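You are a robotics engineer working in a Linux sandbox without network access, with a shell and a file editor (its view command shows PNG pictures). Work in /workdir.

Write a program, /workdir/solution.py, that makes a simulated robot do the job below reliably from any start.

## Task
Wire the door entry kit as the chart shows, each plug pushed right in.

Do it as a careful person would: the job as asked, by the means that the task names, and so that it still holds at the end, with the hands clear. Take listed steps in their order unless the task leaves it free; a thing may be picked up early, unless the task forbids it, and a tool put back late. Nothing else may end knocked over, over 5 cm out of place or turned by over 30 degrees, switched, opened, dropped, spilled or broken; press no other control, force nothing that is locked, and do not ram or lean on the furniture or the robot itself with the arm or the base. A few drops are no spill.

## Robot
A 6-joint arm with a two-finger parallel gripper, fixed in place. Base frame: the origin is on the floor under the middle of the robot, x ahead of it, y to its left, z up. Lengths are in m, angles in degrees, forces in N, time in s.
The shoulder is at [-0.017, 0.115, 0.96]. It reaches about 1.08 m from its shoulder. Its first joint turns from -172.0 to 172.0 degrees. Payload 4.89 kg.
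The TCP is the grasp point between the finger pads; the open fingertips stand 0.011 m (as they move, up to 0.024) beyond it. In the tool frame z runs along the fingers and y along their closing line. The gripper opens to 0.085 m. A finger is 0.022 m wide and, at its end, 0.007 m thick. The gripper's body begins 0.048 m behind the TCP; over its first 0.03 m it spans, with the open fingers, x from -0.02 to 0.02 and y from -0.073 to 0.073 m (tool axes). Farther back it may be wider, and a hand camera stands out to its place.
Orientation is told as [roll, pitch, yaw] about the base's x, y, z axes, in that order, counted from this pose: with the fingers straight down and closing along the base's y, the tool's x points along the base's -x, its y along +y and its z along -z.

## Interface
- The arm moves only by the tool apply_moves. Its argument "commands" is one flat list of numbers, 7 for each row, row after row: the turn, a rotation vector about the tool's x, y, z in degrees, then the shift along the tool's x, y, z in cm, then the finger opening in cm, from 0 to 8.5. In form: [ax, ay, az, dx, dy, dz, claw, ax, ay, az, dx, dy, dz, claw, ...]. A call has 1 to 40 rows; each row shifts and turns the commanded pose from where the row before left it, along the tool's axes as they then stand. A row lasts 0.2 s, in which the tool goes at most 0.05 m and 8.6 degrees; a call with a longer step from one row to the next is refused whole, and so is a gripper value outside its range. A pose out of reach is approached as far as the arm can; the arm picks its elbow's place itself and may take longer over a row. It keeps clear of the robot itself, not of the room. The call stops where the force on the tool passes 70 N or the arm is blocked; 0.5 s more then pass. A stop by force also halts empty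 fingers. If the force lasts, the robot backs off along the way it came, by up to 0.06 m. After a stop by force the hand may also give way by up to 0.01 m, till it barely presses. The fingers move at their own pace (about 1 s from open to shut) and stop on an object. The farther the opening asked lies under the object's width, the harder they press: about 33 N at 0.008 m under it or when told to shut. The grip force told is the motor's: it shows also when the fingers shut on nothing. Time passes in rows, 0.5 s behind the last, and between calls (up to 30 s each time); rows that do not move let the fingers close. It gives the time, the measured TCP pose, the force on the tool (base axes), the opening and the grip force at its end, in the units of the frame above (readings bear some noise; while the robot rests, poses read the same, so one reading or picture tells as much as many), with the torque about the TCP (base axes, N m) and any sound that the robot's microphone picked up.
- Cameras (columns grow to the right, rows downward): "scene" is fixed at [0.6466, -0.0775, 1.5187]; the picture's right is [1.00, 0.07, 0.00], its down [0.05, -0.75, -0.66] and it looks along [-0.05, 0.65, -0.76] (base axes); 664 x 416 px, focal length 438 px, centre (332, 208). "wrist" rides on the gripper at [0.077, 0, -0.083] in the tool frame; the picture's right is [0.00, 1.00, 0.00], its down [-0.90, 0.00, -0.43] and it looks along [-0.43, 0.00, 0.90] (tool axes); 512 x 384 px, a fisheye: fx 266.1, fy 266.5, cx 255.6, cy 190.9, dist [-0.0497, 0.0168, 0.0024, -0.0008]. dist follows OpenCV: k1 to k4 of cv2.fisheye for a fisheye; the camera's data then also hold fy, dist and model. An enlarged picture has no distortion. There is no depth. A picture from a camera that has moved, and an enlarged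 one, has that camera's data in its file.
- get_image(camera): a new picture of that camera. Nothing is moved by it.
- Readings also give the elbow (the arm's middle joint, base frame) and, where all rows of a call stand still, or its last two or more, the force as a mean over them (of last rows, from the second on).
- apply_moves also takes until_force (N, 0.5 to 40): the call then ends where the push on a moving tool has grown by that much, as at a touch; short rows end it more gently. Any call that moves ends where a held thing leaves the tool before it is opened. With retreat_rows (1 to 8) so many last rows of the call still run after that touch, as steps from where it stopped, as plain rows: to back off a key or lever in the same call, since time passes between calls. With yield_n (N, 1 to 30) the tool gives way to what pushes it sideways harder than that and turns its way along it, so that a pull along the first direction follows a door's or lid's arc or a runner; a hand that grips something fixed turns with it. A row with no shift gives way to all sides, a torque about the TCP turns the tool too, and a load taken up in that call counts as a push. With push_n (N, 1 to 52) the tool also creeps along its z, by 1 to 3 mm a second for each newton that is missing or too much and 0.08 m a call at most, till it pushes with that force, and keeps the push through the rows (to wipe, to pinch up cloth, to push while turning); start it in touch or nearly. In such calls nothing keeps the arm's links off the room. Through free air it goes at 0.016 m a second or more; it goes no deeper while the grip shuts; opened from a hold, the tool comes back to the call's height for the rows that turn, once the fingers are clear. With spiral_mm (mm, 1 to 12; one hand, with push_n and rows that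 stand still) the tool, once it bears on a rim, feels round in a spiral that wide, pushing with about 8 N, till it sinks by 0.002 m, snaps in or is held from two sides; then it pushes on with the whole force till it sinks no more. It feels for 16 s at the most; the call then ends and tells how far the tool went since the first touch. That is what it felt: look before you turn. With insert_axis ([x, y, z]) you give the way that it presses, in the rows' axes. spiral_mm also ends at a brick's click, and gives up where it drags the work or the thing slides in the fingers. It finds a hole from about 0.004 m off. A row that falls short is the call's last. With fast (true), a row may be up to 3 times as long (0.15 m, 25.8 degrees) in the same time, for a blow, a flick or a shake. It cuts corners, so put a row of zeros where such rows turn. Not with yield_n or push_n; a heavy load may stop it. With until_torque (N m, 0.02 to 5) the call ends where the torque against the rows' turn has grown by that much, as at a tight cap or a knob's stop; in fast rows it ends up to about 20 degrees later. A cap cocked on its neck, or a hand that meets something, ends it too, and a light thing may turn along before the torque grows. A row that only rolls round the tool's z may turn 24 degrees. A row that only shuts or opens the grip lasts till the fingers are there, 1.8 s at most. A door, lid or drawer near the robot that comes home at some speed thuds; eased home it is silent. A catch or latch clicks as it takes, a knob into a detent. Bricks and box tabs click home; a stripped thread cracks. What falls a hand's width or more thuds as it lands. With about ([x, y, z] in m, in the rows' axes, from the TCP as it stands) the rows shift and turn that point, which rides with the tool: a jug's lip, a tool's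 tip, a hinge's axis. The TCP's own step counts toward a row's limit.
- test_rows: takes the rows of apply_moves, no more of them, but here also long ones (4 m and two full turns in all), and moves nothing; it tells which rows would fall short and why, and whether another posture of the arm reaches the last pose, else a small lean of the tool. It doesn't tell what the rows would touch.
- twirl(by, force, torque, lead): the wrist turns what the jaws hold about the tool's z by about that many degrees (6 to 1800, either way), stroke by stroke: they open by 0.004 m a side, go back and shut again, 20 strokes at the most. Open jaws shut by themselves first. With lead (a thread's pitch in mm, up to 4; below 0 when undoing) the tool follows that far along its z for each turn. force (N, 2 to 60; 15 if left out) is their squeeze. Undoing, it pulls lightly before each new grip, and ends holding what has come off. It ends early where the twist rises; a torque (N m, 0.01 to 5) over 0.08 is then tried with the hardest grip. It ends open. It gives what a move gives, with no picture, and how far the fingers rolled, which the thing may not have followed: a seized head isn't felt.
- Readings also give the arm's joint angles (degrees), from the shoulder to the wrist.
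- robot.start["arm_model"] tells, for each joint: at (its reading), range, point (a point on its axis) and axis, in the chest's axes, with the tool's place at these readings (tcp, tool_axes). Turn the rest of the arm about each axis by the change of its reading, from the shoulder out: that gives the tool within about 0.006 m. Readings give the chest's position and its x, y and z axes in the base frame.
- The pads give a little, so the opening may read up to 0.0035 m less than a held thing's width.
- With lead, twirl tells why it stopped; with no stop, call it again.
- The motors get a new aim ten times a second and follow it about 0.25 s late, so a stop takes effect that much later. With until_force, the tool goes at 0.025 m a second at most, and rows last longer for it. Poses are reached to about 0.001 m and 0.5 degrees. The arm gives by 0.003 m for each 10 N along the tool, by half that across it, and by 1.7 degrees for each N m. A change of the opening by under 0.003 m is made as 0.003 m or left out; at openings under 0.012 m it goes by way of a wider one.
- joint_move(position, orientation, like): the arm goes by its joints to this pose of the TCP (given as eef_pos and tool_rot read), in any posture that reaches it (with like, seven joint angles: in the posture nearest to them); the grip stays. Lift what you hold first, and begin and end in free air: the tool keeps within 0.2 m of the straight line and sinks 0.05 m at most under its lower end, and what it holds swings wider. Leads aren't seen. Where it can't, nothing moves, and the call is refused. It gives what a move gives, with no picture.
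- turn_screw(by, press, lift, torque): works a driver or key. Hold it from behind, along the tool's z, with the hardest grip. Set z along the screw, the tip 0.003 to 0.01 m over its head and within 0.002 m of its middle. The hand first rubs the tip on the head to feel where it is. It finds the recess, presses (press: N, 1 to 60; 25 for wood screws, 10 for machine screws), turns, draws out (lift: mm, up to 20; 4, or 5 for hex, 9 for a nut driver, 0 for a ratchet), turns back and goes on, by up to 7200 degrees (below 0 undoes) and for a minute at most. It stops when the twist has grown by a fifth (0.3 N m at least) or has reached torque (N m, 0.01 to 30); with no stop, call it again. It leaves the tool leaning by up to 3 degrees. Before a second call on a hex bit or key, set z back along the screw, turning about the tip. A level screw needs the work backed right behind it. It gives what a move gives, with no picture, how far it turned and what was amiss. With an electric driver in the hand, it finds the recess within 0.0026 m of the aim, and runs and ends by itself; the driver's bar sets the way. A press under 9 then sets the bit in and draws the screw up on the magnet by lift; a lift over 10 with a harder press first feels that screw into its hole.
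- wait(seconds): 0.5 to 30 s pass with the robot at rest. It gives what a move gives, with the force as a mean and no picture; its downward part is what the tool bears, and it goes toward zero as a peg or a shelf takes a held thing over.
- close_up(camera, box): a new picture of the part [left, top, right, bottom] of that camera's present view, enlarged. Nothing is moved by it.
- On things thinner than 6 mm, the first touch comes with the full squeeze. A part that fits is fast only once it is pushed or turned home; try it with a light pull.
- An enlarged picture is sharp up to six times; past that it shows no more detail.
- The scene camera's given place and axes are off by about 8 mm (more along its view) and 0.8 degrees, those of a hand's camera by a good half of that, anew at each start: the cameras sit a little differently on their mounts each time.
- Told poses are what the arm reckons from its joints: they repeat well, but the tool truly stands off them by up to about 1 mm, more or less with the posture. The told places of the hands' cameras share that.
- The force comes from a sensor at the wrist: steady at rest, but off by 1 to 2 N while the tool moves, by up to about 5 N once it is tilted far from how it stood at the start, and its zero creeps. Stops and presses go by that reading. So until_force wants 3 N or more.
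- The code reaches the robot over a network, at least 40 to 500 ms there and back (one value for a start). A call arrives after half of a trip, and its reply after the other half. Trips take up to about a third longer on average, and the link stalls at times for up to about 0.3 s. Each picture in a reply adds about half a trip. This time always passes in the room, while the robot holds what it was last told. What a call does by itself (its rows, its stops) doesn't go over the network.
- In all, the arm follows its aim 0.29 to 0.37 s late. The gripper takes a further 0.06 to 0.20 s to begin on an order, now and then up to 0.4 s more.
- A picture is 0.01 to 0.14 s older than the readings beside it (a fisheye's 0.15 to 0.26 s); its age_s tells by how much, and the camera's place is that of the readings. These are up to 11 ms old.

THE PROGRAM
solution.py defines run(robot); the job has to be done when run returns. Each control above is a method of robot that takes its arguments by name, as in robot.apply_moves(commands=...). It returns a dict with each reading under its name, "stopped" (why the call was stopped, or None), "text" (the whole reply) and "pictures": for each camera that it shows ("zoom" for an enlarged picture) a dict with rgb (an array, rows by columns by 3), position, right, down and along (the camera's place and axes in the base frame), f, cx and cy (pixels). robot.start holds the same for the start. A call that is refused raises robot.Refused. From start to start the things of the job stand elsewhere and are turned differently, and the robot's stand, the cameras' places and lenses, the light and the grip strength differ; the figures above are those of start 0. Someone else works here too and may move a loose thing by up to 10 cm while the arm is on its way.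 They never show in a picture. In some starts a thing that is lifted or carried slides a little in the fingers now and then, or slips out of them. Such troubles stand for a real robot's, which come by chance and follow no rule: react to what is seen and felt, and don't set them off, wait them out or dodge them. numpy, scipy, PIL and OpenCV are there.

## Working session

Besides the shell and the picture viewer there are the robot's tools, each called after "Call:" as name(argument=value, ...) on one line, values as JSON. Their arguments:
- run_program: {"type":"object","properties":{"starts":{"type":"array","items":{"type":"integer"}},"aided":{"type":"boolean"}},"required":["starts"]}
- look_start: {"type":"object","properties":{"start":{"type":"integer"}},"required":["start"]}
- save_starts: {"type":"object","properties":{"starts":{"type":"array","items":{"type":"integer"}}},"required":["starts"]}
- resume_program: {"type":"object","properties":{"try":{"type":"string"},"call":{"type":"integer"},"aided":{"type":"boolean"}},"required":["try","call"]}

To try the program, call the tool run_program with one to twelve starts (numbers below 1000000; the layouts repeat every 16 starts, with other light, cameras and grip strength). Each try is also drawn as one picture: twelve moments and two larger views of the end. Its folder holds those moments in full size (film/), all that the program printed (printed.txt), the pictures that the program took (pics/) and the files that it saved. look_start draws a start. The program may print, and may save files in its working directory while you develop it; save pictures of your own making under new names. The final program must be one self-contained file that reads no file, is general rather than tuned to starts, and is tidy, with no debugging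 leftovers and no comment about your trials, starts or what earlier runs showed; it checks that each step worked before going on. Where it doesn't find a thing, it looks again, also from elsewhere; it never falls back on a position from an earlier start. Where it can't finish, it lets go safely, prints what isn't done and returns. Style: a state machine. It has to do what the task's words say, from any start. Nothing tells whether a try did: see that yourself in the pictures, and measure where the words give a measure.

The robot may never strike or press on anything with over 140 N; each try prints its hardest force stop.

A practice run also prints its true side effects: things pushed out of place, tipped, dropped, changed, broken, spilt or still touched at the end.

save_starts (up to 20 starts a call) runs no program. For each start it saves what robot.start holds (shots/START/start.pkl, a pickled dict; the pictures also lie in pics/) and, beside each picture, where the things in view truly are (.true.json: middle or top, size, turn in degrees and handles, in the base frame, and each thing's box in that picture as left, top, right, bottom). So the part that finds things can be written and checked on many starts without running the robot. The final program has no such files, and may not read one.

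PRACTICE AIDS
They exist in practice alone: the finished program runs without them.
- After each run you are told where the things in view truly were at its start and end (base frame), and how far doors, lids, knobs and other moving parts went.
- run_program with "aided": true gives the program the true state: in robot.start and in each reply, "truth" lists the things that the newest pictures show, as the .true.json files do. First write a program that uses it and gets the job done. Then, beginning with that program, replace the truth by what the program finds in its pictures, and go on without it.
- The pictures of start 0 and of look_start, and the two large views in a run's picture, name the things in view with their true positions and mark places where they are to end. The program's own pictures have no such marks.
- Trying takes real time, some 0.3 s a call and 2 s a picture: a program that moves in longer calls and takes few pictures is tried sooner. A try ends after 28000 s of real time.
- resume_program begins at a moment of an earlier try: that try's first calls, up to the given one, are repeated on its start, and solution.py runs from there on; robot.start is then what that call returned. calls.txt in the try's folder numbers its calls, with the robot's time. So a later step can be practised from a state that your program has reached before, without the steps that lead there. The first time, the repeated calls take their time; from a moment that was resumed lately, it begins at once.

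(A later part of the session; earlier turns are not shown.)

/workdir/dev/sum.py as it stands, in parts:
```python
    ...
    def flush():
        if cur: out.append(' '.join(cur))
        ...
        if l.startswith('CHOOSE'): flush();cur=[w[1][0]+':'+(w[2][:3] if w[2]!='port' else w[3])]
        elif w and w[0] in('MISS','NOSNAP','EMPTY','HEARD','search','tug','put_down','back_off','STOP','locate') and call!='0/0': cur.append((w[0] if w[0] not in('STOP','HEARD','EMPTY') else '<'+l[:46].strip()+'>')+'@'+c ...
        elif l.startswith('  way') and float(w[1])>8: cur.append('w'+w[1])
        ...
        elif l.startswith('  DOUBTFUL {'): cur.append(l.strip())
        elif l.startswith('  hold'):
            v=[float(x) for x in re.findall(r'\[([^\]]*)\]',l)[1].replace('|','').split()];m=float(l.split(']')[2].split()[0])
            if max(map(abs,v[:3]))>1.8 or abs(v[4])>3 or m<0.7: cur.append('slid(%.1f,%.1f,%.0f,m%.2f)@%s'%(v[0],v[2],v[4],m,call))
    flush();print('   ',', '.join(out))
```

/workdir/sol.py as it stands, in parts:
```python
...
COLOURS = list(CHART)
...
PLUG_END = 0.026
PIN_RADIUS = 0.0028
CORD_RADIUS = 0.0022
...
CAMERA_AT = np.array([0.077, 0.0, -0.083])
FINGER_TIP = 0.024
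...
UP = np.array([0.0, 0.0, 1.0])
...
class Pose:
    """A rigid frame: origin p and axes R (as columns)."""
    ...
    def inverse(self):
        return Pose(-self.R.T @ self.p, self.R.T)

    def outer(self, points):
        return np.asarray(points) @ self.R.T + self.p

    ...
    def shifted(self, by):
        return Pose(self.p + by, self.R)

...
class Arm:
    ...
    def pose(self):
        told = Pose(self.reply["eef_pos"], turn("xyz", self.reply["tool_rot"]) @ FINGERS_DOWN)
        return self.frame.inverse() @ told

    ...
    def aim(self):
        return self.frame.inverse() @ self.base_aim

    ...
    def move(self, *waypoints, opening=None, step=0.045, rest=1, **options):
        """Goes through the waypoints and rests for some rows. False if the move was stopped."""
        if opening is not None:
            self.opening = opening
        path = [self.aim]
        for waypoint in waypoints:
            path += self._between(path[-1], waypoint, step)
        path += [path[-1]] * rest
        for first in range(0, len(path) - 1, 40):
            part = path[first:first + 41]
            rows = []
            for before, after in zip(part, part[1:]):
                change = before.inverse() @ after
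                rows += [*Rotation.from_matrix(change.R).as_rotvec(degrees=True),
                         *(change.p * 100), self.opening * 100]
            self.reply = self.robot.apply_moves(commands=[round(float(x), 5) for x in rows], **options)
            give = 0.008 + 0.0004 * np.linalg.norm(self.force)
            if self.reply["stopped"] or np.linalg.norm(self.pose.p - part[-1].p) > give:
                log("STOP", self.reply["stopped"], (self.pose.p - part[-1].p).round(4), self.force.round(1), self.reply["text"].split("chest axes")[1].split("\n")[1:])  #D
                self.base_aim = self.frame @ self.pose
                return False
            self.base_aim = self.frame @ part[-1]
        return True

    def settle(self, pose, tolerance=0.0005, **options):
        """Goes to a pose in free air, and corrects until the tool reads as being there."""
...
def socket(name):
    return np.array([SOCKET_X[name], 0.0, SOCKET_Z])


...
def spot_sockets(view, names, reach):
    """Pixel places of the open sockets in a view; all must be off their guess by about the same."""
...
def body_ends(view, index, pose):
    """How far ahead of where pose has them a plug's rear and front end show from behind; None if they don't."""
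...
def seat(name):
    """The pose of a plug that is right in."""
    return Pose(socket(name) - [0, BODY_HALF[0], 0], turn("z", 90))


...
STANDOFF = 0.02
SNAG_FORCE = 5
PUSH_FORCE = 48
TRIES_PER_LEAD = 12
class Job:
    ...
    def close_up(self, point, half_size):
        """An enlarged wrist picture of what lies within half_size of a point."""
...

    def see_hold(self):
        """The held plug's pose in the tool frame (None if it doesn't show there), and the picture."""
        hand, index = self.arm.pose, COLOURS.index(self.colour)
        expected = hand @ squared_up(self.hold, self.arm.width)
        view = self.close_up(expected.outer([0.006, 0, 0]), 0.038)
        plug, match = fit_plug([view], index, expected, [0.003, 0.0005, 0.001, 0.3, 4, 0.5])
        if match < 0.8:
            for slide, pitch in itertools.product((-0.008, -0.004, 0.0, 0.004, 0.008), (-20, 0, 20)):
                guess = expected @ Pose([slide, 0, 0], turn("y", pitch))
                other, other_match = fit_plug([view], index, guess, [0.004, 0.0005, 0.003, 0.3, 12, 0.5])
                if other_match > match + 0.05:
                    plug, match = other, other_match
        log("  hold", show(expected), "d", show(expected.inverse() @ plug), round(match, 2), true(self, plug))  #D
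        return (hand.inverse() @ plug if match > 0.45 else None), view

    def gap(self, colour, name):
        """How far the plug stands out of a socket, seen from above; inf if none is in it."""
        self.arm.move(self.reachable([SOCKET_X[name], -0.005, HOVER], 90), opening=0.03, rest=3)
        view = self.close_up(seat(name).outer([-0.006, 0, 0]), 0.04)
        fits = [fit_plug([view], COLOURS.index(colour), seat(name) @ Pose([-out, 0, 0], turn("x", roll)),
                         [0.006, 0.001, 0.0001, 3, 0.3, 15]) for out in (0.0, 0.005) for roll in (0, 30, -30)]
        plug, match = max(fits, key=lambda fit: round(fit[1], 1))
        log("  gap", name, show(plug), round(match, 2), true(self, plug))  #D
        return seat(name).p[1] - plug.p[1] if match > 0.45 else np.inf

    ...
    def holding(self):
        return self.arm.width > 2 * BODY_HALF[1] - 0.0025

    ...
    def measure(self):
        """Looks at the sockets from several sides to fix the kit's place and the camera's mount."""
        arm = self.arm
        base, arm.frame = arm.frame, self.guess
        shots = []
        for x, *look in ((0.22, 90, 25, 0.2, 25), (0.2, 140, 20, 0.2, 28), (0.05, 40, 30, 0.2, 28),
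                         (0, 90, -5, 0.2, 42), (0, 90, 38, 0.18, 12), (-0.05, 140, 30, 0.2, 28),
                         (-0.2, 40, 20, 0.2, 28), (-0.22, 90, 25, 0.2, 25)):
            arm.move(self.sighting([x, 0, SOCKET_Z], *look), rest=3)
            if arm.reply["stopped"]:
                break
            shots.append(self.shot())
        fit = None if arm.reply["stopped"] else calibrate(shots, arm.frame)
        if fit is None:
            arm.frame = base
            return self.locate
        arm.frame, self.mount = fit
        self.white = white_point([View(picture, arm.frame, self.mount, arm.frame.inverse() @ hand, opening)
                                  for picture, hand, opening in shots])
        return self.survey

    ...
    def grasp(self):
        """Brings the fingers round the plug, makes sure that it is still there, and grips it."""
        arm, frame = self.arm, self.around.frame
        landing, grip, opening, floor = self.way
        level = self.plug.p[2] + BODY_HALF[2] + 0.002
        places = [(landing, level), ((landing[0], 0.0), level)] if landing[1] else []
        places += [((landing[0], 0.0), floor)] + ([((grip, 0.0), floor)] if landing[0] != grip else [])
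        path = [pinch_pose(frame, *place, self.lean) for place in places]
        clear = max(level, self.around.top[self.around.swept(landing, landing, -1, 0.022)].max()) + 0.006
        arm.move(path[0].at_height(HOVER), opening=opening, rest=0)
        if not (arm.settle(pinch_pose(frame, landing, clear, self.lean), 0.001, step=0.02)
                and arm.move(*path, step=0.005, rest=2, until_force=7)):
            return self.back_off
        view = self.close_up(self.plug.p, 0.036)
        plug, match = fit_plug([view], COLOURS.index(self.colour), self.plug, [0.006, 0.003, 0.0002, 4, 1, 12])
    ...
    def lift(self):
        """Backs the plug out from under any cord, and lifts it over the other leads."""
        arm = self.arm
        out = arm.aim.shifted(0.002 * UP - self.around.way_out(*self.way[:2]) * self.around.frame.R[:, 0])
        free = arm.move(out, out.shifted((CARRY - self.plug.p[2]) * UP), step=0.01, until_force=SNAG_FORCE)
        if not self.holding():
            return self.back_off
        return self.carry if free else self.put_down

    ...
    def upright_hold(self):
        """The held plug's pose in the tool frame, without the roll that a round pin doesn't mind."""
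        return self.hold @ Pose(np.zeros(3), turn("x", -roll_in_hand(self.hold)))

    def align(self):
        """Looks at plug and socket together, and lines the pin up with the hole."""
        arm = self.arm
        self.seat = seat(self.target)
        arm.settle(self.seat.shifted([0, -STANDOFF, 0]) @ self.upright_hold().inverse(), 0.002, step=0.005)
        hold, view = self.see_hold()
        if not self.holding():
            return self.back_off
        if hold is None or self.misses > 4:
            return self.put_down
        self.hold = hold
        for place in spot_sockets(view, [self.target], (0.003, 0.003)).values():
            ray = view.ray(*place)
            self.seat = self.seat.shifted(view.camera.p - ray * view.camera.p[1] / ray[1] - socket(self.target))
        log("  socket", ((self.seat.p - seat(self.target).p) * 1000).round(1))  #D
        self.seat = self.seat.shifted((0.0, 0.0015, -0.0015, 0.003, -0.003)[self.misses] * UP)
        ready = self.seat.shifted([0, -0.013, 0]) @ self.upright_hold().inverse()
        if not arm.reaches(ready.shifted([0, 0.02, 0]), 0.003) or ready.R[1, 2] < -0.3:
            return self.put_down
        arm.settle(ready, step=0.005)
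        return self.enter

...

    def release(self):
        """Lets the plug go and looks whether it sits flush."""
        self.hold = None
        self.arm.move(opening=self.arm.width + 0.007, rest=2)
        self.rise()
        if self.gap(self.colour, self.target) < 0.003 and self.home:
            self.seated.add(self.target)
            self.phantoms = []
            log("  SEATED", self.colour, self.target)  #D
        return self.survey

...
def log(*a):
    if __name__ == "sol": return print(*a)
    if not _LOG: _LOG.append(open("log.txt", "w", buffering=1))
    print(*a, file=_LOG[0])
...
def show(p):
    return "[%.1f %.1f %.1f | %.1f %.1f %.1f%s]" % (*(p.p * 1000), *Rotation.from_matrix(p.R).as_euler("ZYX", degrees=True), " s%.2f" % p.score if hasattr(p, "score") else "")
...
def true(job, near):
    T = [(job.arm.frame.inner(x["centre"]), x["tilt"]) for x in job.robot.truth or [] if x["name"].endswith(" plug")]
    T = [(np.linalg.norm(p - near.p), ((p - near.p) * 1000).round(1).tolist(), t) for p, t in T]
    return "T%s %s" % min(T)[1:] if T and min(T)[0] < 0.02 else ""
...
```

```bash
cd /workdir && cat > /tmp/p.py <<'E'
from dev.ed import sub
f='src/80_job.py'
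s=open(f).read()
a=s.index('    def see_hold(self):');b=s.index('    def gap(self')
s=s[:a]+'''    def see_hold(self):
        """How far ahead of its supposed place the held plug shows (None if it doesn't show), and the picture."""
        view = self.close_up((self.arm.pose @ self.hold).outer([0.006, 0, 0]), 0.038)
        ends = body_ends(view, COLOURS.index(self.colour), view.hand @ self.hold)
        log("  hold", show(view.hand @ self.hold), None if ends is None else (ends * 1000).round(1), true(self, view.hand @ self.hold))  #D
        return None if ends is None else ends.mean(), view

'''+s[b:]
a=s.index('    def align(self):');b=s.index('    def release(self')
s=s[:a]+'''    def before_seat(self, aside, short, up=0.0):
        """The hand's pose that has the held plug that far from its seat."""
        return self.seat.shifted([aside, -short, up]) @ self.upright_hold().inverse()

    def touch(self, aside, up=0.0):
        """Moves the pin ahead until it bears on something. Gives how far short of its seat the plug then is."""
        arm = self.arm
        arm.settle(self.before_seat(aside, STANDOFF, up), step=0.005)
        self.idle = arm.force
        arm.move(self.before_seat(aside, 0.0, up), step=0.001, rest=0, until_force=TOUCH_FORCE)
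        log("  touch", ((arm.pose.p - self.before_seat(0, 0).p) * 1000).round(1), (arm.force - self.idle).round(1), arm.reply.get("heard"))  #D
        return (self.before_seat(0.0, 0.0).p - arm.pose.p)[1]

    def align(self):
        """Looks at plug and socket together, to line the pin up with the hole."""
        arm = self.arm
        self.seat = seat(self.target)
        arm.settle(self.before_seat(0.0, STANDOFF), 0.002, step=0.005)
        slide, view = self.see_hold()
        if slide is None or abs(slide) > 0.009 or not self.holding() or self.misses >= len(AIMS):
            return self.put_down
        self.hold = self.hold @ Pose([slide, 0, 0], np.eye(3))
        for place in spot_sockets(view, [self.target], (0.003, 0.003)).values():
            ray = view.ray(*place)
            self.seat = self.seat.shifted(view.camera.p - ray * view.camera.p[1] / ray[1] - socket(self.target))
        log("  socket", ((self.seat.p - seat(self.target).p) * 1000).round(1))  #D
        return self.feel if abs(slide) > 0.002 or self.misses == 1 else self.enter

    def feel(self):
        """Touches the face beside the hole: that tells how far the plug has slid along the camera's sight."""
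        ahead = self.touch(0.008) - PIN_LENGTH
        sight = self.hold.p - CAMERA_AT
        self.hold = self.hold.shifted(ahead * sight / (sight @ self.hold.R[:, 0]))
        log("  FEEL", round(ahead * 1000, 1), show(self.hold))  #D
        self.arm.move(self.arm.aim.shifted([0, -0.006, 0]), step=0.003, rest=0)
        firm = abs(ahead) < 0.009 and self.hold.p[2] < FINGER_TIP and self.hold.p[0] < 0.0035
        return self.enter if firm else self.put_down

    def enter(self):
        """Feeds the pin in gently; if it stays on the rim, aims anew."""
        self.seat = self.seat.shifted(AIMS[self.misses] * UP)
        if self.touch(0.0) < PIN_LENGTH - 0.0022:
            return self.push
        self.misses += 1
        log("  MISS")  #D
        return self.align

    def press(self, depth):
        """Aims the plug at a depth past its seat. Gives how far short of the seat it stays, and the force."""
        home = self.before_seat(0.0, 0.0)
        self.arm.move(home.shifted([0, depth, 0]), step=0.002, rest=2)
        log("  press", round(depth, 4), ((self.arm.pose.p - home.p) * 1000).round(1), (self.arm.force - self.idle).round(1), self.arm.reply.get("heard"))  #D
        return (home.p - self.arm.pose.p)[1], (self.idle - self.arm.force)[1]

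    def push(self):
        """Pushes harder and harder until the plug snaps home, then eases off."""
        arm = self.arm
        snapped = "snap" in str(arm.reply.get("heard"))
        for depth in np.arange(-0.002, 0.02, 0.003):
            short, force = self.press(depth)
            snapped |= "snap" in str(arm.reply.get("heard"))
            if snapped or force > PUSH_FORCE or short < -0.003 or arm.reply["stopped"]:
                break
        self.press(0.0008 - short)
        if not snapped:
            log("  NOSNAP")  #D
            slide = self.see_hold()[0]
            if slide is None or short - slide > 0.007:
                self.misses += 1
                return self.align
        self.home = snapped or force > PUSH_FORCE or short < -0.003
        return self.release

'''+s[b:]
s=s.replace('''SNAG_FORCE = 5
''','''AIMS = (0.0, 0.0, 0.0025, -0.0025, 0.005)
TOUCH_FORCE = 4
SNAG_FORCE = 5
''')
s=s.replace('''        if not self.holding():
            return self.back_off
        return self.carry if free else self.put_down''','''        return self.carry if free and self.holding() else self.put_down''')
s=s.replace('''        if not self.holding():
            return self.back_off
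        if free:''','''        if not self.holding():
            return self.put_down
        if free:''')
s=s.replace('''        arm = self.arm
        here = arm.aim @ self.hold
        spot''','''        arm = self.arm
        if arm.width < 0.001:
            log("  LOST")  #D
            return self.back_off
        here = arm.aim @ self.hold
        spot''')
s=s.replace('''        places = [(landing, level), ((landing[0], 0.0), level)] if landing[1] else []
        places += [((landing[0], 0.0), floor)] + ([((grip, 0.0), floor)] if landing[0] != grip else [])''','''        places = [(landing, level)] * 2 + [((landing[0], 0.0), level)] * 4 if landing[1] else []
        places += [((landing[0], 0.0), floor), ((grip, 0.0), floor)]''')
open(f,'w').write(s)
sub('src/10_head.py','PIN_RADIUS =','PIN_LENGTH = 0.0105\nPIN_RADIUS =')
sub('src/20_arm.py','''log("STOP", self.reply["stopped"], (self.pose.p - part[-1].p).round(4), self.force.round(1), self.reply["text"].split("chest axes")[1].split("\\n")[1:])  #D''','''if step != 0.001: log("STOP", str(self.reply["stopped"])[11:60], "of", len(part) - 1, ((self.pose.p - part[-1].p) * 1000).round(1), self.force.round(1))  #D''')
s=open('dev/sum.py').read()
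a=s.index("        elif l.startswith('  hold')");b=s.index("    flush();print")
s=s[:a]+'''        elif l.startswith('  FEEL'): cur.append('feel'+w[1])
        elif l.startswith('  hold'):
            B=re.findall(r'\\[([^\\]]*)\\]',l)
            if 'None' in l: cur.append('noplug@'+call)
            else:
                v=[float(x) for x in B[1].split()]
                if abs(v[0]+v[1])>4 or abs(v[1]-v[0]-1.3)>2.5: cur.append('slid%s%s@%s'%(v,l[l.index('T['):] if 'T[' in l else '',call))
'''+s[b:]
s=s.replace("'STOP','locate')","'STOP','locate','LOST')").replace("'<'+l[:46].strip()+'>'","'<'+l.replace('the force on the tool changed','F').replace('STOP row','S')[:(8 if 'force on' in l else 30)].strip()+'>'")
open('dev/sum.py','w').write(s)
E
PYTHONPATH=. python3 /tmp/p.py && python3 dev/build.py debug && python3 dev/build.py debug sol.py && python3 -c "import sol"
```

```text
(no output)
```

Call:
run_program(starts=[1,2,3,5,6,7,9,11], aided=true)

```text
start 1: the program ran to its end; ended at 2062 s after 1169 calls; force stops 0; side effects: none; picture: runs/013_start1/film.png
truly, at the start (base frame, m): red lead middle [0.326, 0.591, 0.743]; red plug middle [0.366, 0.7, 0.747], turned -43.0 degrees; red plug middle [0.432, 0.639, 0.747], turned -43.0 degrees; blue lead middle [0.496, 0.414, 0.743]; blue plug middle [0.545, 0.517, 0.747], turned -47.0 degrees; blue plug middle [0.607, 0.452, 0.747], turned -53.0 degrees; green lead middle [0.227, 0.626, 0.743]; green plug middle [0.223, 0.742, 0.747], turned -21.0 degrees; green plug middle [0.307, 0.711, 0.747], turned -21.0 degrees; yellow lead middle [0.622, 0.188, 0.743]; yellow plug middle [0.689, 0.283, 0.747], turned -58.0 degrees; yellow plug middle [0.737, 0.207, 0.747], turned -58.0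 degrees; orange lead middle [0.537, 0.309, 0.743]; orange plug middle [0.621, 0.394, 0.747], turned -63.0 degrees; orange plug middle [0.65, 0.31, 0.747], turned -68.0 degrees; white lead middle [0.388, 0.428, 0.743]
truly, at the end (base frame, m): red lead middle [0.367, 0.636, 0.755]; red plug middle [0.357, 0.779, 0.774], turned -42.0 degrees; red plug middle [0.504, 0.632, 0.774], turned -46.0 degrees; blue lead middle [0.421, 0.583, 0.755]; blue plug middle [0.409, 0.727, 0.774], turned -43.0 degrees; blue plug middle [0.555, 0.581, 0.774], turned -45.0 degrees; green lead middle [0.449, 0.546, 0.757]; green plug middle [0.458, 0.679, 0.774], turned -45.0 degrees; green plug middle [0.58, 0.555, 0.774], turned -46.0 degrees; yellow lead middle [0.537, 0.475, 0.758]; yellow plug middle [0.53, 0.606, 0.774], turned -44.0 degrees; yellow plug middle [0.68, 0.456, 0.774], turned -44.0 degrees; orange lead middle [0.595, 0.399, 0.755]; orange plug middle [0.607, 0.53, 0.774], turned -44.0 degrees; orange plug middle [0.727, 0.406, 0.773], turned -46.0 degrees; white lead middle [0.578, 0.381, 0.744]
Not done: white lead to SOUNDER, white lead to port 6

start 2: the program ran to its end; ended at 2274 s after 1377 calls; force stops 0; side effects: none; picture: runs/013_start2/film.png
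truly, at the start (base frame, m): red lead middle [0.406, 0.506, 0.741]; red plug middle [0.408, 0.629, 0.747], turned -22.0 degrees; red plug middle [0.491, 0.579, 0.749], turned -22.0 degrees; blue lead middle [0.52, 0.537, 0.744]; blue plug middle [0.548, 0.657, 0.747], turned -43.0 degrees; blue plug middle [0.611, 0.593, 0.747], turned -45.0 degrees; green lead middle [0.368, 0.699, 0.743]; green plug middle [0.34, 0.812, 0.747], turned -9.0 degrees; green plug middle [0.429, 0.799, 0.747], turned -9.0 degrees; yellow lead middle [0.592, 0.306, 0.741]; yellow plug middle [0.677, 0.386, 0.747], turned -68.0 degrees; yellow plug middle [0.708, 0.302, 0.747], turned -69.0 degrees; orange lead middle [0.613, 0.424, 0.743]; orange plug middle [0.656, 0.532, 0.747], turned -44.0 degrees; orange plug middle [0.72, 0.469, 0.747], turned -44.0 degrees; white lead middle [0.477, 0.573, 0.743]
truly, at the end (base frame, m): red lead middle [0.435, 0.709, 0.755]; red plug middle [0.427, 0.85, 0.774], turned -44.0 degrees; red plug middle [0.575, 0.703, 0.774], turned -46.0 degrees; blue lead middle [0.491, 0.655, 0.756]; blue plug middle [0.479, 0.798, 0.774], turned -44.0 degrees; blue plug middle [0.626, 0.652, 0.774], turned -46.0 degrees; green lead middle [0.516, 0.621, 0.758]; green plug middle [0.528, 0.748, 0.773], turned -44.0 degrees; green plug middle [0.651, 0.626, 0.775], turned -45.0 degrees; yellow lead middle [0.608, 0.536, 0.755]; yellow plug middle [0.6, 0.676, 0.773], turned -43.0 degrees; yellow plug middle [0.75, 0.527, 0.774], turned -46.0 degrees; orange lead middle [0.668, 0.469, 0.755]; orange plug middle [0.677, 0.6, 0.773], turned -44.0 degrees; orange plug middle [0.8, 0.478, 0.774], turned -46.0 degrees; white lead middle [0.705, 0.439, 0.76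]
All six leads are wired.

start 3: the program ran to its end; ended at 2361 s after 1338 calls; force stops 0; side effects: none; picture: runs/013_start3/film.png
truly, at the start (base frame, m): red lead middle [0.409, 0.431, 0.744]; red plug middle [0.462, 0.541, 0.747], turned -47.0 degrees; red plug middle [0.517, 0.461, 0.747], turned -47.0 degrees; blue lead middle [0.591, 0.322, 0.743]; blue plug middle [0.607, 0.437, 0.747], turned -31.0 degrees; blue plug middle [0.684, 0.391, 0.747], turned -31.0 degrees; green lead middle [0.33, 0.589, 0.743]; green plug middle [0.407, 0.676, 0.747], turned -64.0 degrees; green plug middle [0.446, 0.595, 0.747], turned -64.0 degrees; yellow lead middle [0.664, 0.101, 0.741]; yellow plug middle [0.726, 0.199, 0.747], turned -55.0 degrees; yellow plug middle [0.778, 0.125, 0.747], turned -55.0 degrees; orange lead middle [0.675, 0.247, 0.743]; orange plug middle [0.712, 0.357, 0.747], turned -41.0 degrees; orange plug middle [0.78, 0.298, 0.747], turned -41.0 degrees; white lead middle [0.497, 0.431, 0.743]
truly, at the end (base frame, m): red lead middle [0.456, 0.558, 0.76]; red plug middle [0.427, 0.709, 0.774], turned -42.0 degrees; red plug middle [0.575, 0.561, 0.773], turned -45.0 degrees; blue lead middle [0.485, 0.519, 0.757]; blue plug middle [0.479, 0.656, 0.775], turned -43.0 degrees; blue plug middle [0.626, 0.511, 0.773], turned -45.0 degrees; green lead middle [0.503, 0.502, 0.752]; green plug middle [0.458, 0.65, 0.747], turned -18.0 degrees; green plug middle [0.651, 0.485, 0.774], turned -46.0 degrees; yellow lead middle [0.609, 0.394, 0.759]; yellow plug middle [0.601, 0.536, 0.774], turned -45.0 degrees; yellow plug middle [0.75, 0.386, 0.774], turned -46.0 degrees; orange lead middle [0.674, 0.326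, 0.753]; orange plug middle [0.677, 0.459, 0.774], turned -45.0 degrees; orange plug middle [0.8, 0.337, 0.774], turned -45.0 degrees; white lead middle [0.701, 0.313, 0.756]
Not done: green lead to KEYPAD

start 5: the program ran to its end; ended at 3281 s after 1782 calls; force stops 0; side effects: none; picture: runs/013_start5/film.png
truly, at the start (base frame, m): red lead middle [0.371, 0.59, 0.744]; red plug middle [0.429, 0.692, 0.747], turned -50.0 degrees; red plug middle [0.481, 0.622, 0.747], turned -53.0 degrees; blue lead middle [0.531, 0.399, 0.743]; blue plug middle [0.589, 0.5, 0.747], turned -53.0 degrees; blue plug middle [0.643, 0.428, 0.747], turned -53.0 degrees; green lead middle [0.374, 0.612, 0.743]; green plug middle [0.393, 0.72, 0.747], turned -39.0 degrees; green plug middle [0.479, 0.677, 0.747], turned -36.0 degrees; yellow lead middle [0.636, 0.233, 0.743]; yellow plug middle [0.667, 0.345, 0.747], turned -38.0 degrees; yellow plug middle [0.737, 0.289, 0.747], turned -38.0 degrees; orange lead middle [0.658, 0.342, 0.743]; orange plug middle [0.734, 0.43, 0.747], turned -64.0 degrees; orange plug middle [0.774, 0.349, 0.747], turned -64.0 degrees; white lead middle [0.487, 0.437, 0.744]
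truly, at the end (base frame, m): red lead middle [0.436, 0.638, 0.756]; red plug middle [0.427, 0.78, 0.774], turned -44.0 degrees; red plug middle [0.575, 0.632, 0.774], turned -45.0 degrees; blue lead middle [0.491, 0.583, 0.756]; blue plug middle [0.479, 0.727, 0.774], turned -43.0 degrees; blue plug middle [0.626, 0.581, 0.773], turned -47.0 degrees; green lead middle [0.515, 0.561, 0.755]; green plug middle [0.529, 0.679, 0.774], turned -45.0 degrees; green plug middle [0.651, 0.555, 0.774], turned -45.0 degrees; yellow lead middle [0.609, 0.464, 0.759]; yellow plug middle [0.6, 0.606, 0.774], turned -44.0 degrees; yellow plug middle [0.75, 0.456, 0.775], turned -46.0 degrees; orange lead middle [0.668, 0.399, 0.755]; orange plug middle [0.677, 0.53, 0.774], turned -44.0 degrees; orange plug middle [0.8, 0.407, 0.774], turned -45.0 degrees; white lead middle [0.719, 0.341, 0.757]
Not done: white lead to port 6

start 6: the program ran to its end; ended at 2322 s after 1478 calls; force stops 1, the hardest at 85 N; side effects: none; picture: runs/013_start6/film.png
truly, at the start (base frame, m): red lead middle [0.267, 0.639, 0.743]; red plug middle [0.335, 0.734, 0.747], turned -59.0 degrees; red plug middle [0.381, 0.657, 0.747], turned -59.0 degrees; blue lead middle [0.461, 0.51, 0.744]; blue plug middle [0.464, 0.625, 0.747], turned -26.0 degrees; blue plug middle [0.547, 0.589, 0.747], turned -25.0 degrees; green lead middle [0.244, 0.725, 0.744]; green plug middle [0.212, 0.837, 0.747], turned -7.0 degrees; green plug middle [0.302, 0.826, 0.747], turned -7.0 degrees; yellow lead middle [0.68, 0.316, 0.743]; yellow plug middle [0.748, 0.41, 0.747], turned -58.0 degrees; yellow plug middle [0.795, 0.334, 0.747], turned -58.0 degrees; orange lead middle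 [0.563, 0.41, 0.743]; orange plug middle [0.641, 0.496, 0.747], turned -65.0 degrees; orange plug middle [0.679, 0.414, 0.747], turned -65.0 degrees; white lead middle [0.414, 0.577, 0.743]
truly, at the end (base frame, m): red lead middle [0.405, 0.716, 0.767]; red plug middle [0.356, 0.85, 0.774], turned -42.0 degrees; red plug middle [0.504, 0.702, 0.773], turned -45.0 degrees; blue lead middle [0.476, 0.645, 0.766]; blue plug middle [0.511, 0.599, 0.75], turned -15.0 degrees; blue plug middle [0.408, 0.798, 0.774], turned 99.0 degrees; green lead middle [0.457, 0.651, 0.784]; green plug middle [0.457, 0.749, 0.774], turned -159.0 degrees; green plug middle [0.58, 0.626, 0.774], turned 134.0 degrees; yellow lead middle [0.554, 0.548, 0.768]; yellow plug middle [0.53, 0.677, 0.773], turned -44.0 degrees; yellow plug middle [0.68, 0.528, 0.774], turned -45.0 degrees; orange lead middle [0.598, 0.469, 0.754]; orange plug middle [0.606, 0.601, 0.773], turned -45.0 degrees; orange plug middle [0.729, 0.478, 0.773], turned -45.0 degrees; white lead middle [0.632, 0.486, 0.768]
Not done: blue lead to port 3

start 7: the program ran to its end; ended at 3284 s after 1655 calls; force stops 0; side effects: none; picture: runs/013_start7/film.png
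truly, at the start (base frame, m): red lead middle [0.367, 0.511, 0.741]; red plug middle [0.4, 0.621, 0.747], turned -41.0 degrees; red plug middle [0.471, 0.565, 0.747], turned -40.0 degrees; blue lead middle [0.555, 0.466, 0.743]; blue plug middle [0.598, 0.574, 0.747], turned -45.0 degrees; blue plug middle [0.662, 0.511, 0.747], turned -45.0 degrees; green lead middle [0.313, 0.611, 0.742]; green plug middle [0.306, 0.727, 0.747], turned -19.0 degrees; green plug middle [0.391, 0.697, 0.747], turned -19.0 degrees; yellow lead middle [0.743, 0.206, 0.743]; yellow plug middle [0.718, 0.32, 0.747], turned -10.0 degrees; yellow plug middle [0.807, 0.304, 0.747], turned -10.0 degrees; orange lead middle [0.633, 0.326, 0.743]; orange plug middle [0.644, 0.441, 0.747], turned -28.0 degrees; orange plug middle [0.723, 0.399, 0.747], turned -28.0 degrees; white lead middle [0.441, 0.549, 0.743]
truly, at the end (base frame, m): red lead middle [0.438, 0.707, 0.757]; red plug middle [0.426, 0.851, 0.774], turned -45.0 degrees; red plug middle [0.575, 0.703, 0.774], turned -45.0 degrees; blue lead middle [0.495, 0.65, 0.757]; blue plug middle [0.479, 0.798, 0.774], turned -44.0 degrees; blue plug middle [0.625, 0.651, 0.774], turned -46.0 degrees; green lead middle [0.519, 0.616, 0.756]; green plug middle [0.528, 0.748, 0.774], turned -44.0 degrees; green plug middle [0.651, 0.627, 0.773], turned -46.0 degrees; yellow lead middle [0.606, 0.536, 0.761]; yellow plug middle [0.6, 0.676, 0.774], turned -44.0 degrees; yellow plug middle [0.75, 0.527, 0.774], turned -45.0 degrees; orange lead middle [0.669, 0.467, 0.755]; orange plug middle [0.676, 0.6, 0.773], turned -44.0 degrees; orange plug middle [0.8, 0.478, 0.774], turned -45.0 degrees; white lead middle [0.704, 0.445, 0.756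]
All six leads are wired.

start 9: the program ran to its end; ended at 3268 s after 1605 calls; force stops 0; side effects: none; picture: runs/013_start9/film.png
truly, at the start (base frame, m): red lead middle [0.345, 0.419, 0.743]; red plug middle [0.375, 0.532, 0.747], turned -38.0 degrees; red plug middle [0.446, 0.477, 0.747], turned -38.0 degrees; blue lead middle [0.489, 0.428, 0.743]; blue plug middle [0.513, 0.542, 0.747], turned -35.0 degrees; blue plug middle [0.587, 0.491, 0.747], turned -35.0 degrees; green lead middle [0.243, 0.706, 0.743]; green plug middle [0.288, 0.813, 0.747], turned -46.0 degrees; green plug middle [0.351, 0.749, 0.747], turned -46.0 degrees; yellow lead middle [0.779, 0.156, 0.743]; yellow plug middle [0.751, 0.269, 0.747], turned -9.0 degrees; yellow plug middle [0.84, 0.255, 0.747], turned -9.0 degrees; orange lead middle [0.547, 0.298, 0.743]; orange plug middle [0.575, 0.41, 0.747], turned -37.0 degrees; orange plug middle [0.647, 0.356, 0.747], turned -37.0 degrees; white lead middle [0.405, 0.435, 0.744]
truly, at the end (base frame, m): red lead middle [0.402, 0.601, 0.756]; red plug middle [0.391, 0.745, 0.774], turned -44.0 degrees; red plug middle [0.539, 0.597, 0.774], turned -46.0 degrees; blue lead middle [0.458, 0.549, 0.759]; blue plug middle [0.444, 0.693, 0.774], turned -44.0 degrees; green lead middle [0.478, 0.521, 0.756]; green plug middle [0.493, 0.643, 0.774], turned -45.0 degrees; green plug middle [0.616, 0.521, 0.774], turned -46.0 degrees; yellow lead middle [0.575, 0.427, 0.76]; yellow plug middle [0.565, 0.571, 0.774], turned -44.0 degrees; yellow plug middle [0.715, 0.421, 0.774], turned -46.0 degrees; orange lead middle [0.634, 0.362, 0.755]; orange plug middle [0.642, 0.495, 0.774], turned -45.0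 degrees; orange plug middle [0.765, 0.372, 0.774], turned -45.0 degrees; white lead middle [0.713, 0.368, 0.763]; white plug middle [0.667, 0.47, 0.774], turned 135.0 degrees
All six leads are wired.

start 11: the program ran to its end; ended at 2897 s after 1751 calls; force stops 0; side effects: none; picture: runs/013_start11/film.png
truly, at the start (base frame, m): red lead middle [0.398, 0.388, 0.743]; red plug middle [0.435, 0.496, 0.747], turned -41.0 degrees; red plug middle [0.504, 0.439, 0.747], turned -45.0 degrees; blue lead middle [0.582, 0.303, 0.743]; blue plug middle [0.59, 0.419, 0.747], turned -27.0 degrees; blue plug middle [0.67, 0.378, 0.747], turned -27.0 degrees; green lead middle [0.289, 0.599, 0.743]; green plug middle [0.347, 0.699, 0.747], turned -53.0 degrees; green plug middle [0.402, 0.628, 0.747], turned -53.0 degrees; yellow lead middle [0.801, 0.153, 0.743]; yellow plug middle [0.834, 0.264, 0.747], turned -39.0 degrees; yellow plug middle [0.904, 0.207, 0.747], turned -39.0 degrees; orange lead middle [0.688, 0.188, 0.743]; orange plug middle [0.683, 0.304, 0.747], turned -20.0 degrees; orange plug middle [0.767, 0.273, 0.747], turned -20.0 degrees; white lead middle [0.465, 0.428, 0.743]
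truly, at the end (base frame, m): red lead middle [0.434, 0.568, 0.756]; red plug middle [0.427, 0.709, 0.774], turned -44.0 degrees; red plug middle [0.574, 0.561, 0.774], turned -46.0 degrees; blue lead middle [0.477, 0.518, 0.75]; blue plug middle [0.479, 0.656, 0.774], turned -44.0 degrees; blue plug middle [0.628, 0.489, 0.747], turned -76.0 degrees; green lead middle [0.516, 0.48, 0.756]; green plug middle [0.529, 0.608, 0.774], turned -45.0 degrees; green plug middle [0.651, 0.485, 0.774], turned -45.0 degrees; yellow lead middle [0.615, 0.389, 0.756]; yellow plug middle [0.601, 0.535, 0.774], turned -43.0 degrees; yellow plug middle [0.75, 0.386, 0.774], turned -46.0 degrees; orange lead middle [0.667, 0.329, 0.757]; orange plug middle [0.677, 0.459, 0.774], turned -45.0 degrees; orange plug middle [0.8, 0.336, 0.774], turned -45.0 degrees; white lead middle [0.692, 0.238, 0.749]
Not done: blue lead to port 3, white lead to port 6
```

```bash
cd /workdir && python3 dev/sum.py '013_start[127]' | cut -c1-3300
```

```text
== 013_start1 finish call 1168 pic 335 t 2059 real 2557 | Not done: white lead to SOUNDER, white lead to port 6 | Fmax 48.1 grip ['43.6']
    r:POW MISS@46/20 feel-0.6 MISS@54/21 MISS@59/22 MISS@63/23 MISS@67/24 put_down@71/25 back_off@73/25, r:1, r:POW, b:REA, b:3 MISS@215/68 feel-0.6 MISS@227/69, o:5, o:STR, w:SOU back_off@338/102, w:SOU w9.0 back_off@361/111, y:2, y:EXI MISS@428/132 feel0.3 MISS@436/133 MISS@440/134 MISS@444/135 MISS@449/136 put_down@453/137 back_off@455/137, y:EXI, w:SOU w16.1 slid[2.6, 2.4]@520/157 feel1.0 MISS@526/158 feel-0.4 MISS@534/159 MISS@538/160 MISS@542/161 MISS@546/162 put_down@551/163 back_off@553/163 <HEARD thud>@554/163, w:SOU MISS@582/173 feel0.7 MISS@590/174 MISS@595/175 MISS@599/176 MISS@604/177 put_down@608/178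 back_off@610/178 <HEARD thud>@611/178, w:SOU MISS@638/188 feel-1.1 MISS@649/189 MISS@653/190 MISS@658/191 MISS@662/192 put_down@667/193 back_off@669/193, w:SOU MISS@697/203 feel0.6 MISS@705/204 MISS@710/205 MISS@715/206 MISS@719/207 put_down@723/208 back_off@725/208, w:SOU winf tug@743/216 <S 2: F b>@743/216 put_down@748/216 <S 1: F b>@748/216 back_off@750/216, w:SOU winf tug@768/224 <S 17: F>@768/224 <S 3: F b>@768/224 put_down@773/224 <S 5: F b>@773/224 back_off@775/224, w:SOU winf tug@793/232 <S 3: F b>@793/232 put_down@797/232 <S 5: F b>@797/232 <S 11: F>@797/232 back_off@799/232, w:SOU winf tug@817/240 <S 17: F>@817/240 back_off@821/240, w:SOU winf tug@839/248 put_down@843/248 back_off@845/248, w:SOU MISS@873/258 feel-0.9 MISS@884/259 MISS@889/260 MISS@895/261 MISS@899/262 put_down@904/263 back_off@906/263, g:4 slid[1.7, 0.0]T[-0.3, 1.7, -2.5] 85@933/272 MISS@935/273 slid[0.3, -1.5]T[-0.5, 1.2, -3.3] 85@939/273 feel0.9 MISS@944/274 NOSNAP@958/275, g:KEY MISS@995/287 feel0.2 MISS@1003/288 MISS@1008/289 MISS@1012/290 MISS@1017/291 put_down@1024/292 back_off@1026/292, g:KEY MISS@1054/302 slid[0.6, -1.1]T[0.1, 0.1, -2.2] 87@1056/302 feel-0.5 MISS@1061/303 slid[0.8, -1.1]T[0.1, 0.9, -2.5] 88@1067/303 MISS@1069/304 MISS@1077/305 slid[0.1, -1.8]T[-0.2, -0.0, -2.2] 88@1079/305 MISS@1081/306 slid[1.2, -0.8]T[-0.2, 1.9, -2.2] 87@1083/306 put_down@1086/307 back_off@1088/307, g:KEY MISS@1115/317 feel-1.2 MISS@1122/318
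== 013_start2 finish call 1376 pic 386 t 2272 real 2933 | All six leads are wired. | Fmax 19.7 grip ['32.6']
    o:STR, o:5, w:SOU MISS@122/42 feel-2.1 MISS@132/43 MISS@140/44 MISS@144/45 MISS@150/46 put_down@156/47 <S 16: F>@156/47 back_off@158/47, r:POW, r:1 w16.5 MISS@224/68 feel-1.3 MISS@236/69 MISS@240/70 MISS@244/71 MISS@249/72 put_down@253/73 <S 17: F>@253/73 back_off@255/73, r:1, b:REA, b:3 MISS@355/105 feel0.1 MISS@363/106 MISS@367/107 MISS@375/108 MISS@379/109 put_down@383/110 back_off@385/110, b:3 MISS@413/120 feel-1.1 MISS@424/121 MISS@428/122 MISS@432/123 MISS@437/124 slid[0.1, -1.3]T[-0.3, 0.2, -2.1] 86@439/124 put_down@441/125 back_off@443/125, b:3, y:2 MISS@507/146 feel-1.0 MISS@514/147 MISS@518/148 MISS@522/149 MISS@530/150 put_down@535/151 back_off@537/151, y:2 MISS@565/161 feel-2.0 MISS@574/162 MISS@578/163 MISS@582/164 MISS@588/165 put_down@594/166 back_off@596/166, y:2, y:EXI MISS@659/187 feel-0.1, w:SOU, w:6 MISS@740/210 feel-1.7 put_down@749/211 back_off@751/211, w:6, g:4 MISS@813/232 feel-0.2 MISS@822/233 MISS@828/234 MISS@835/235 MISS@840/236 put_down@844/237 back_off@846/237, g:4 slid[0.9, -0.5]T[-0.3, -0.1, -0.6] 88@872/246 MISS@874/247 feel-1.3 MISS@885/248 MISS@889/249 slid[0.6, -1.2]T[0.3, 0.7, -1.4] 89@895/249 MISS@897/250 slid[1.2, -0.1]T[0.4, 1.6, -2.1] 89@902/250 MISS@904/251 slid[0.4, -1.3]T[-0.6, 0.9, -1.7] 89@906/251 put_down@908/252 <S 17: F>@908/252 back_off@910/252, g:4 MISS@938/262 feel1.4 MISS@947/263 MISS@951/264 MISS@958/265 MISS@962/266 put_down@966/267 <S 17: F>@966/267 back_off@968/267, g:4 tug@986/275 put_down@990/275 back_off@992/275, g:4 MISS@1020/285 slid[0.3, -1.1]T[-0.1, 0.6, -0.8] 89@1022/285 feel0.1 MISS@1027/286 MISS@1031/287 slid[0.4, -0.9]T[-0.4, 0.0, -1.2] 89@1034/287 MISS@1037/288 slid[0.5, -1.0]T[-0.6, 0.1, -1.0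] 88@1040/288 MISS@1042/289 slid[0.7, -0.7]T[0.5, 0.5, -1.0] 89@1047/289 put_down@1049/290 <S 17: F>@1049/290 back_off@1051/290, g:KEY MISS@1078/300 feel-0.3 MISS@1086/301 MISS@1090/302 MISS@1094/303 MISS@1098/304 put_down@1102/305 back_off@1104/305, g:KEY MISS@1131/315 feel-1.0 MISS@1140/316, g:4 MISS@1181/328 feel1.6 MISS@1188/329 MISS@1192/330 MISS@1198/331 MISS@1202/332 put_down@1206/333 <S 17: F>@1206/333 back_off@1208/333, g:4 slid[1.4, -0.1]T[0.3, 1.6, -1.2] 88@1233/342 MISS@1235/343 slid[0.4, -0.9]T[-0.4, 1.2, -1.2] 89@1237/343 feel0.8 MISS@1242/344 MISS@1250/345 slid[0.2, -1.8]T[-0.4, -0.6, -1.5] 87@1252/345 MISS@1254/346 slid[1.4, -0.5]T[-0.1, 0.2, -0.9] 87@1256/346 MISS@1258/347 slid[0.8, -1.1]T[-0.2, 0.5, -1.3] 87@1260/347 put_down@1262/348 <S 17: F>@1262/348 back_off@1264/348, g:4 tug@1282/356 put_down@1286/356 back_off@1288/356, g:4 MISS@1316/366 feel1.1 MISS@1328/367
== 013_start7 finish call 1654 pic 459 t 3280 real 3625 | All six leads are wired. | Fmax 22.8 grip ['27.1']
    b:REA, b:3 MISS@82/31 feel0.3 MISS@89/32 MISS@96/33 MISS@104/34 MISS@108/35 put_down@112/36 back_off@114/36, b:3 MISS@142/46 feel-0.3 MISS@151/47 MISS@155/48 MISS@159/49 MISS@164/50 put_down@168/51 back_off@170/51, b:3 MISS@197/61 feel0.5 MISS@205/62 MISS@213/63 MISS@218/64 MISS@222/65 put_down@227/66 back_off@229/66, b:3, o:5 MISS@292/87 feel-0.7 MISS@299/88 MISS@307/89 MISS@313/90 MISS@317/91 put_down@321/92 back_off@323/92, o:STR MISS@351/102 feel-0.4 MISS@360/103 MISS@366/104 MISS@374/105 MISS@378/106 put_down@385/107 back_off@387/107, o:STR, o:5 MISS@449/128 feel-1.0 MISS@457/129 MISS@462/130 MISS@469/131 MISS@473/132 put_down@477/133 back_off@479/133, o:5 MISS@506/143 feel-0.7 MISS@516/144 MISS@524/145 MISS@529/146 MISS@533/147 put_down@537/148 back_off@539/148, o:5, w:SOU, w:6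 <S 2: F b>@635/179 <S 2: F b>@637/179 put_down@639/179 back_off@641/179, w:6 MISS@669/189 feel-0.1 MISS@677/190 MISS@683/191 MISS@689/192 MISS@697/193 put_down@701/194 back_off@703/194, w:6 MISS@731/204 feel-1.0 MISS@740/205 MISS@747/206 MISS@751/207 MISS@755/208 put_down@761/209 back_off@763/209, w:6 tug@781/217 put_down@785/217 back_off@787/217, w:6 MISS@814/227 feel-0.1 MISS@822/228, g:4, g:KEY MISS@898/251 feel-0.6 MISS@909/252 MISS@914/253 MISS@918/254 MISS@924/255 put_down@929/256 back_off@931/256, g:KEY MISS@959/266 feel-1.0 MISS@968/267 MISS@973/268 MISS@980/269 MISS@986/270 put_down@991/271 back_off@993/271, g:KEY MISS@1020/281 feel-1.2 MISS@1027/282 MISS@1032/283 MISS@1036/284 MISS@1040/285 put_down@1044/286 back_off@1046/286, g:KEY MISS@1074/296 feel-1.9 MISS@1085/297 MISS@1090/298 MISS@1096/299 MISS@1100/300 put_down@1104/301 back_off@1106/301, g:KEY MISS@1133/311 feel-0.8 MISS@1144/312 MISS@1149/313 MISS@1154/314 MISS@1158/315 put_down@1162/316 back_off@1164/316, g:KEY MISS@1191/326 feel-1.1 MISS@1199/327 MISS@1203/328 MISS@1210/329 MISS@1214/330 put_down@1218/331 back_off@1220/331, g:KEY, r:POW slid[1.3, 4.9]T[0.2, -0.2, 2.2] 89@1284/351 feel-4.3 MISS@1292/352 feel1.0 MISS@1299/353 MISS@1305/354 MISS@1310/355 MISS@1314/356 put_down@1318/357 back_off@1320/357, r:POW, r:1 w9.9 back_off@1378/377, r:1 MISS@1405/387 feel-0.1 MISS@1414/388 MISS@1418/389 MISS@1422/390 MISS@1428/391 put_down@1432/392 back_off@1434/392, r:1 slid[0.6, 3.6]T[-0.2, 0.3, 1.5] 90@1460/401 feel-3.1 MISS@1468/402 feel-0.1 MISS@1479/403 MISS@1483/404 MISS@1487/405 MISS@1491/406 put_down@1495/407 back_off@1497/407, r:1, y:2, y:EXI MISS@1599/439 feel-0.3 MISS@1607/440
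```

```bash
cd /workdir && grep -h "touch\|press\|FEEL\|CHOOSE\|  hold" runs/013_start7/log.txt | head -44 | cut -c1-150; python3 - <<'E'
import re,glob,numpy as np
T=[];
for d in glob.glob('/workdir/runs/013_*'):
    L=open(d+'/log.txt').read().splitlines()
    for i,l in enumerate(L):
        if l.startswith('  touch'):
            v=[float(x) for x in re.findall(r'\[([^\]]*)\]',l)[0].split()]
            if abs(v[0])<4: T.append(-v[1])
print(np.histogram(T,np.arange(3,14,0.5)))
E
```

```text
CHOOSE blue READER [16.8 -90.7 7.7 | 89.9 -1.5 0.8 s0.94]
  hold [-226.6 -36.6 34.0 | 90.3 0.1 0.0] [0.4 0.5] T[-0.3, 0.2, 1.5] 89
  touch [ 0.9 -6.3  0.4] [-0.1  0.9 -0.4] None
  press -0.002 [ 0.2 -4.8  0.5] [ 3.8 -7.1  1.8] None
  press 0.001 [ 0.4 -3.4  0.4] [  4.2 -12.3   2.3] None
  press 0.004 [0.7 0.5 0.6] [ 4.5 -9.8  2.8] snap
  press 0.0013 [0.8 0.4 0.4] [ 2.7 -3.7  1.6] None
CHOOSE blue port 3 [33.6 -128.9 8.3 | 47.4 -1.5 -3.8 s0.95]
  hold [-18.3 -35.8 33.5 | 90.0 -0.2 -0.1] [-1.1  0.1] T[-0.0, 1.1, 0.0] 88
  touch [  0.6 -10.7   1.2] [-0.7  0.   1.5] None
  hold [-18.1 -36.5 33.2 | 89.9 0.2 -0.1] [-0.4  1.3] T[-0.2, 1.8, 0.3] 89
  touch [  7.2 -10.8  -0.6] [ 0.7 -0.5 -0. ] None
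  FEEL 0.3 [-1.3 0.0 18.6 | 180.0 -0.0 180.0]
  touch [ 0.6 -9.5  0.6] [0.7 0.8 1.7] None
  hold [-18.6 -36.6 33.2 | 90.1 0.2 0.2] [-0.8  1. ] T[0.3, 0.5, 0.3] 89
  touch [ 0.6 -9.5 -1.5] [-0.4  1.2 -1. ] None
  hold [-18.6 -35.6 35.6 | 90.1 -0.3 -0.1] [-0.8  0.8] T[0.3, 0.9, 0.9] 89
  touch [ -0.3 -10.3  -0.9] [ 0.8 -0.8  0.8] None
  hold [-17.9 -35.2 34.1 | 90.1 -0.2 0.0] [-0.8  0.8] T[0.3, 1.2, 0.4] 89
  touch [ -0.3 -10.3   0.4] [-0.  -0.7 -0.2] None
  hold [-17.9 -35.8 34.0 | 90.1 -0.2 0.0] [-0.5  1.1] T[-0.4, 1.1, 0.5] 89
CHOOSE blue port 3 [-6.0 -61.1 7.5 | 49.8 -1.4 2.5 s0.97]
  hold [-18.7 -35.4 33.5 | 89.8 -0.4 -0.2] [-1.2  0.5] T[0.4, 0.8, 1.0] 89
  touch [  0.4 -10.3   0.6] [ 0.8 -0.2  1.1] None
  hold [-18.3 -36.0 33.3 | 90.1 0.0 0.1] [-0.6  1.4] T[-0.0, 1.3, 1.2] 90
  touch [  7.2 -10.2  -0.5] [ 0.5 -0.3  1.1] None
  FEEL -0.3 [-0.9 0.0 17.7 | 180.0 -0.3 180.0]
  touch [  0.4 -10.2   0.3] [0.2 0.4 0.4] None
  hold [-18.2 -35.8 33.6 | 90.1 -0.1 0.1] [-0.9  1. ] T[-0.1, 1.1, 0.9] 91
  touch [ 0.7 -9.1 -1.2] [ 0.5  0.5 -2.2] None
  hold [-18.9 -35.3 35.0 | 90.0 0.2 0.1] [-1.1  0.7] T[0.5, 0.7, 0.5] 89
  touch [ -0.3 -10.4  -0.3] [ 0.7 -1.1  0.1] None
  hold [-17.5 -35.4 34.2 | 90.0 -0.3 0.1] [-0.8  1. ] T[-0.1, 1.5, 0.3] 90
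  touch [ -0.1 -10.3  -0.6] [-0.  -0.6 -0.2] None
  hold [-18.4 -35.2 34.6 | 90.0 -0.4 -0.4] [-1.2  0.6] T[0.1, 0.5, 0.9] 90
CHOOSE blue port 3 [-37.5 -44.9 7.3 | 68.1 0.4 6.7 s0.94]
  hold [-17.8 -35.6 33.9 | 89.9 -0.2 -0.0] [-0.9 -0. ] T[-0.5, 1.0, -0.4] 87
  touch [  0.3 -10.4   0.4] [-0.  -0.9 -0.2] None
  hold [-18.5 -35.4 33.4 | 89.8 -0.1 -0.1] [-0.5  0.5] T[0.2, 2.2, 0.1] 87
  touch [  8.1 -11.    0.3] [ 0.7 -0.2  0.2] None
  FEEL 0.5 [-1.3 0.0 19.2 | 180.0 -0.1 180.0]
  touch [ 0.  -9.5  0.5] [-0.8 -0.2 -0.6] None
  hold [-18.0 -35.7 33.0 | 90.1 0.1 -0.1] [-0.7  0.4] T[-0.3, 1.1, 0.5] 87
  touch [ 0.4 -8.8 -0.3] [0.3 2.1 0.6] None
(array([  0,   0,   0,   1,   1,   2,   7,  12,  18,  25,  36,  57,  74,
       104, 157, 157,  33,   2,   2,   0,   0]), array([ 3. ,  3.5,  4. ,  4.5,  5. ,  5.5,  6. ,  6.5,  7. ,  7.5,  8. ,
        8.5,  9. ,  9.5, 10. , 10.5, 11. , 11.5, 12. , 12.5, 13. , 13.5]))
```

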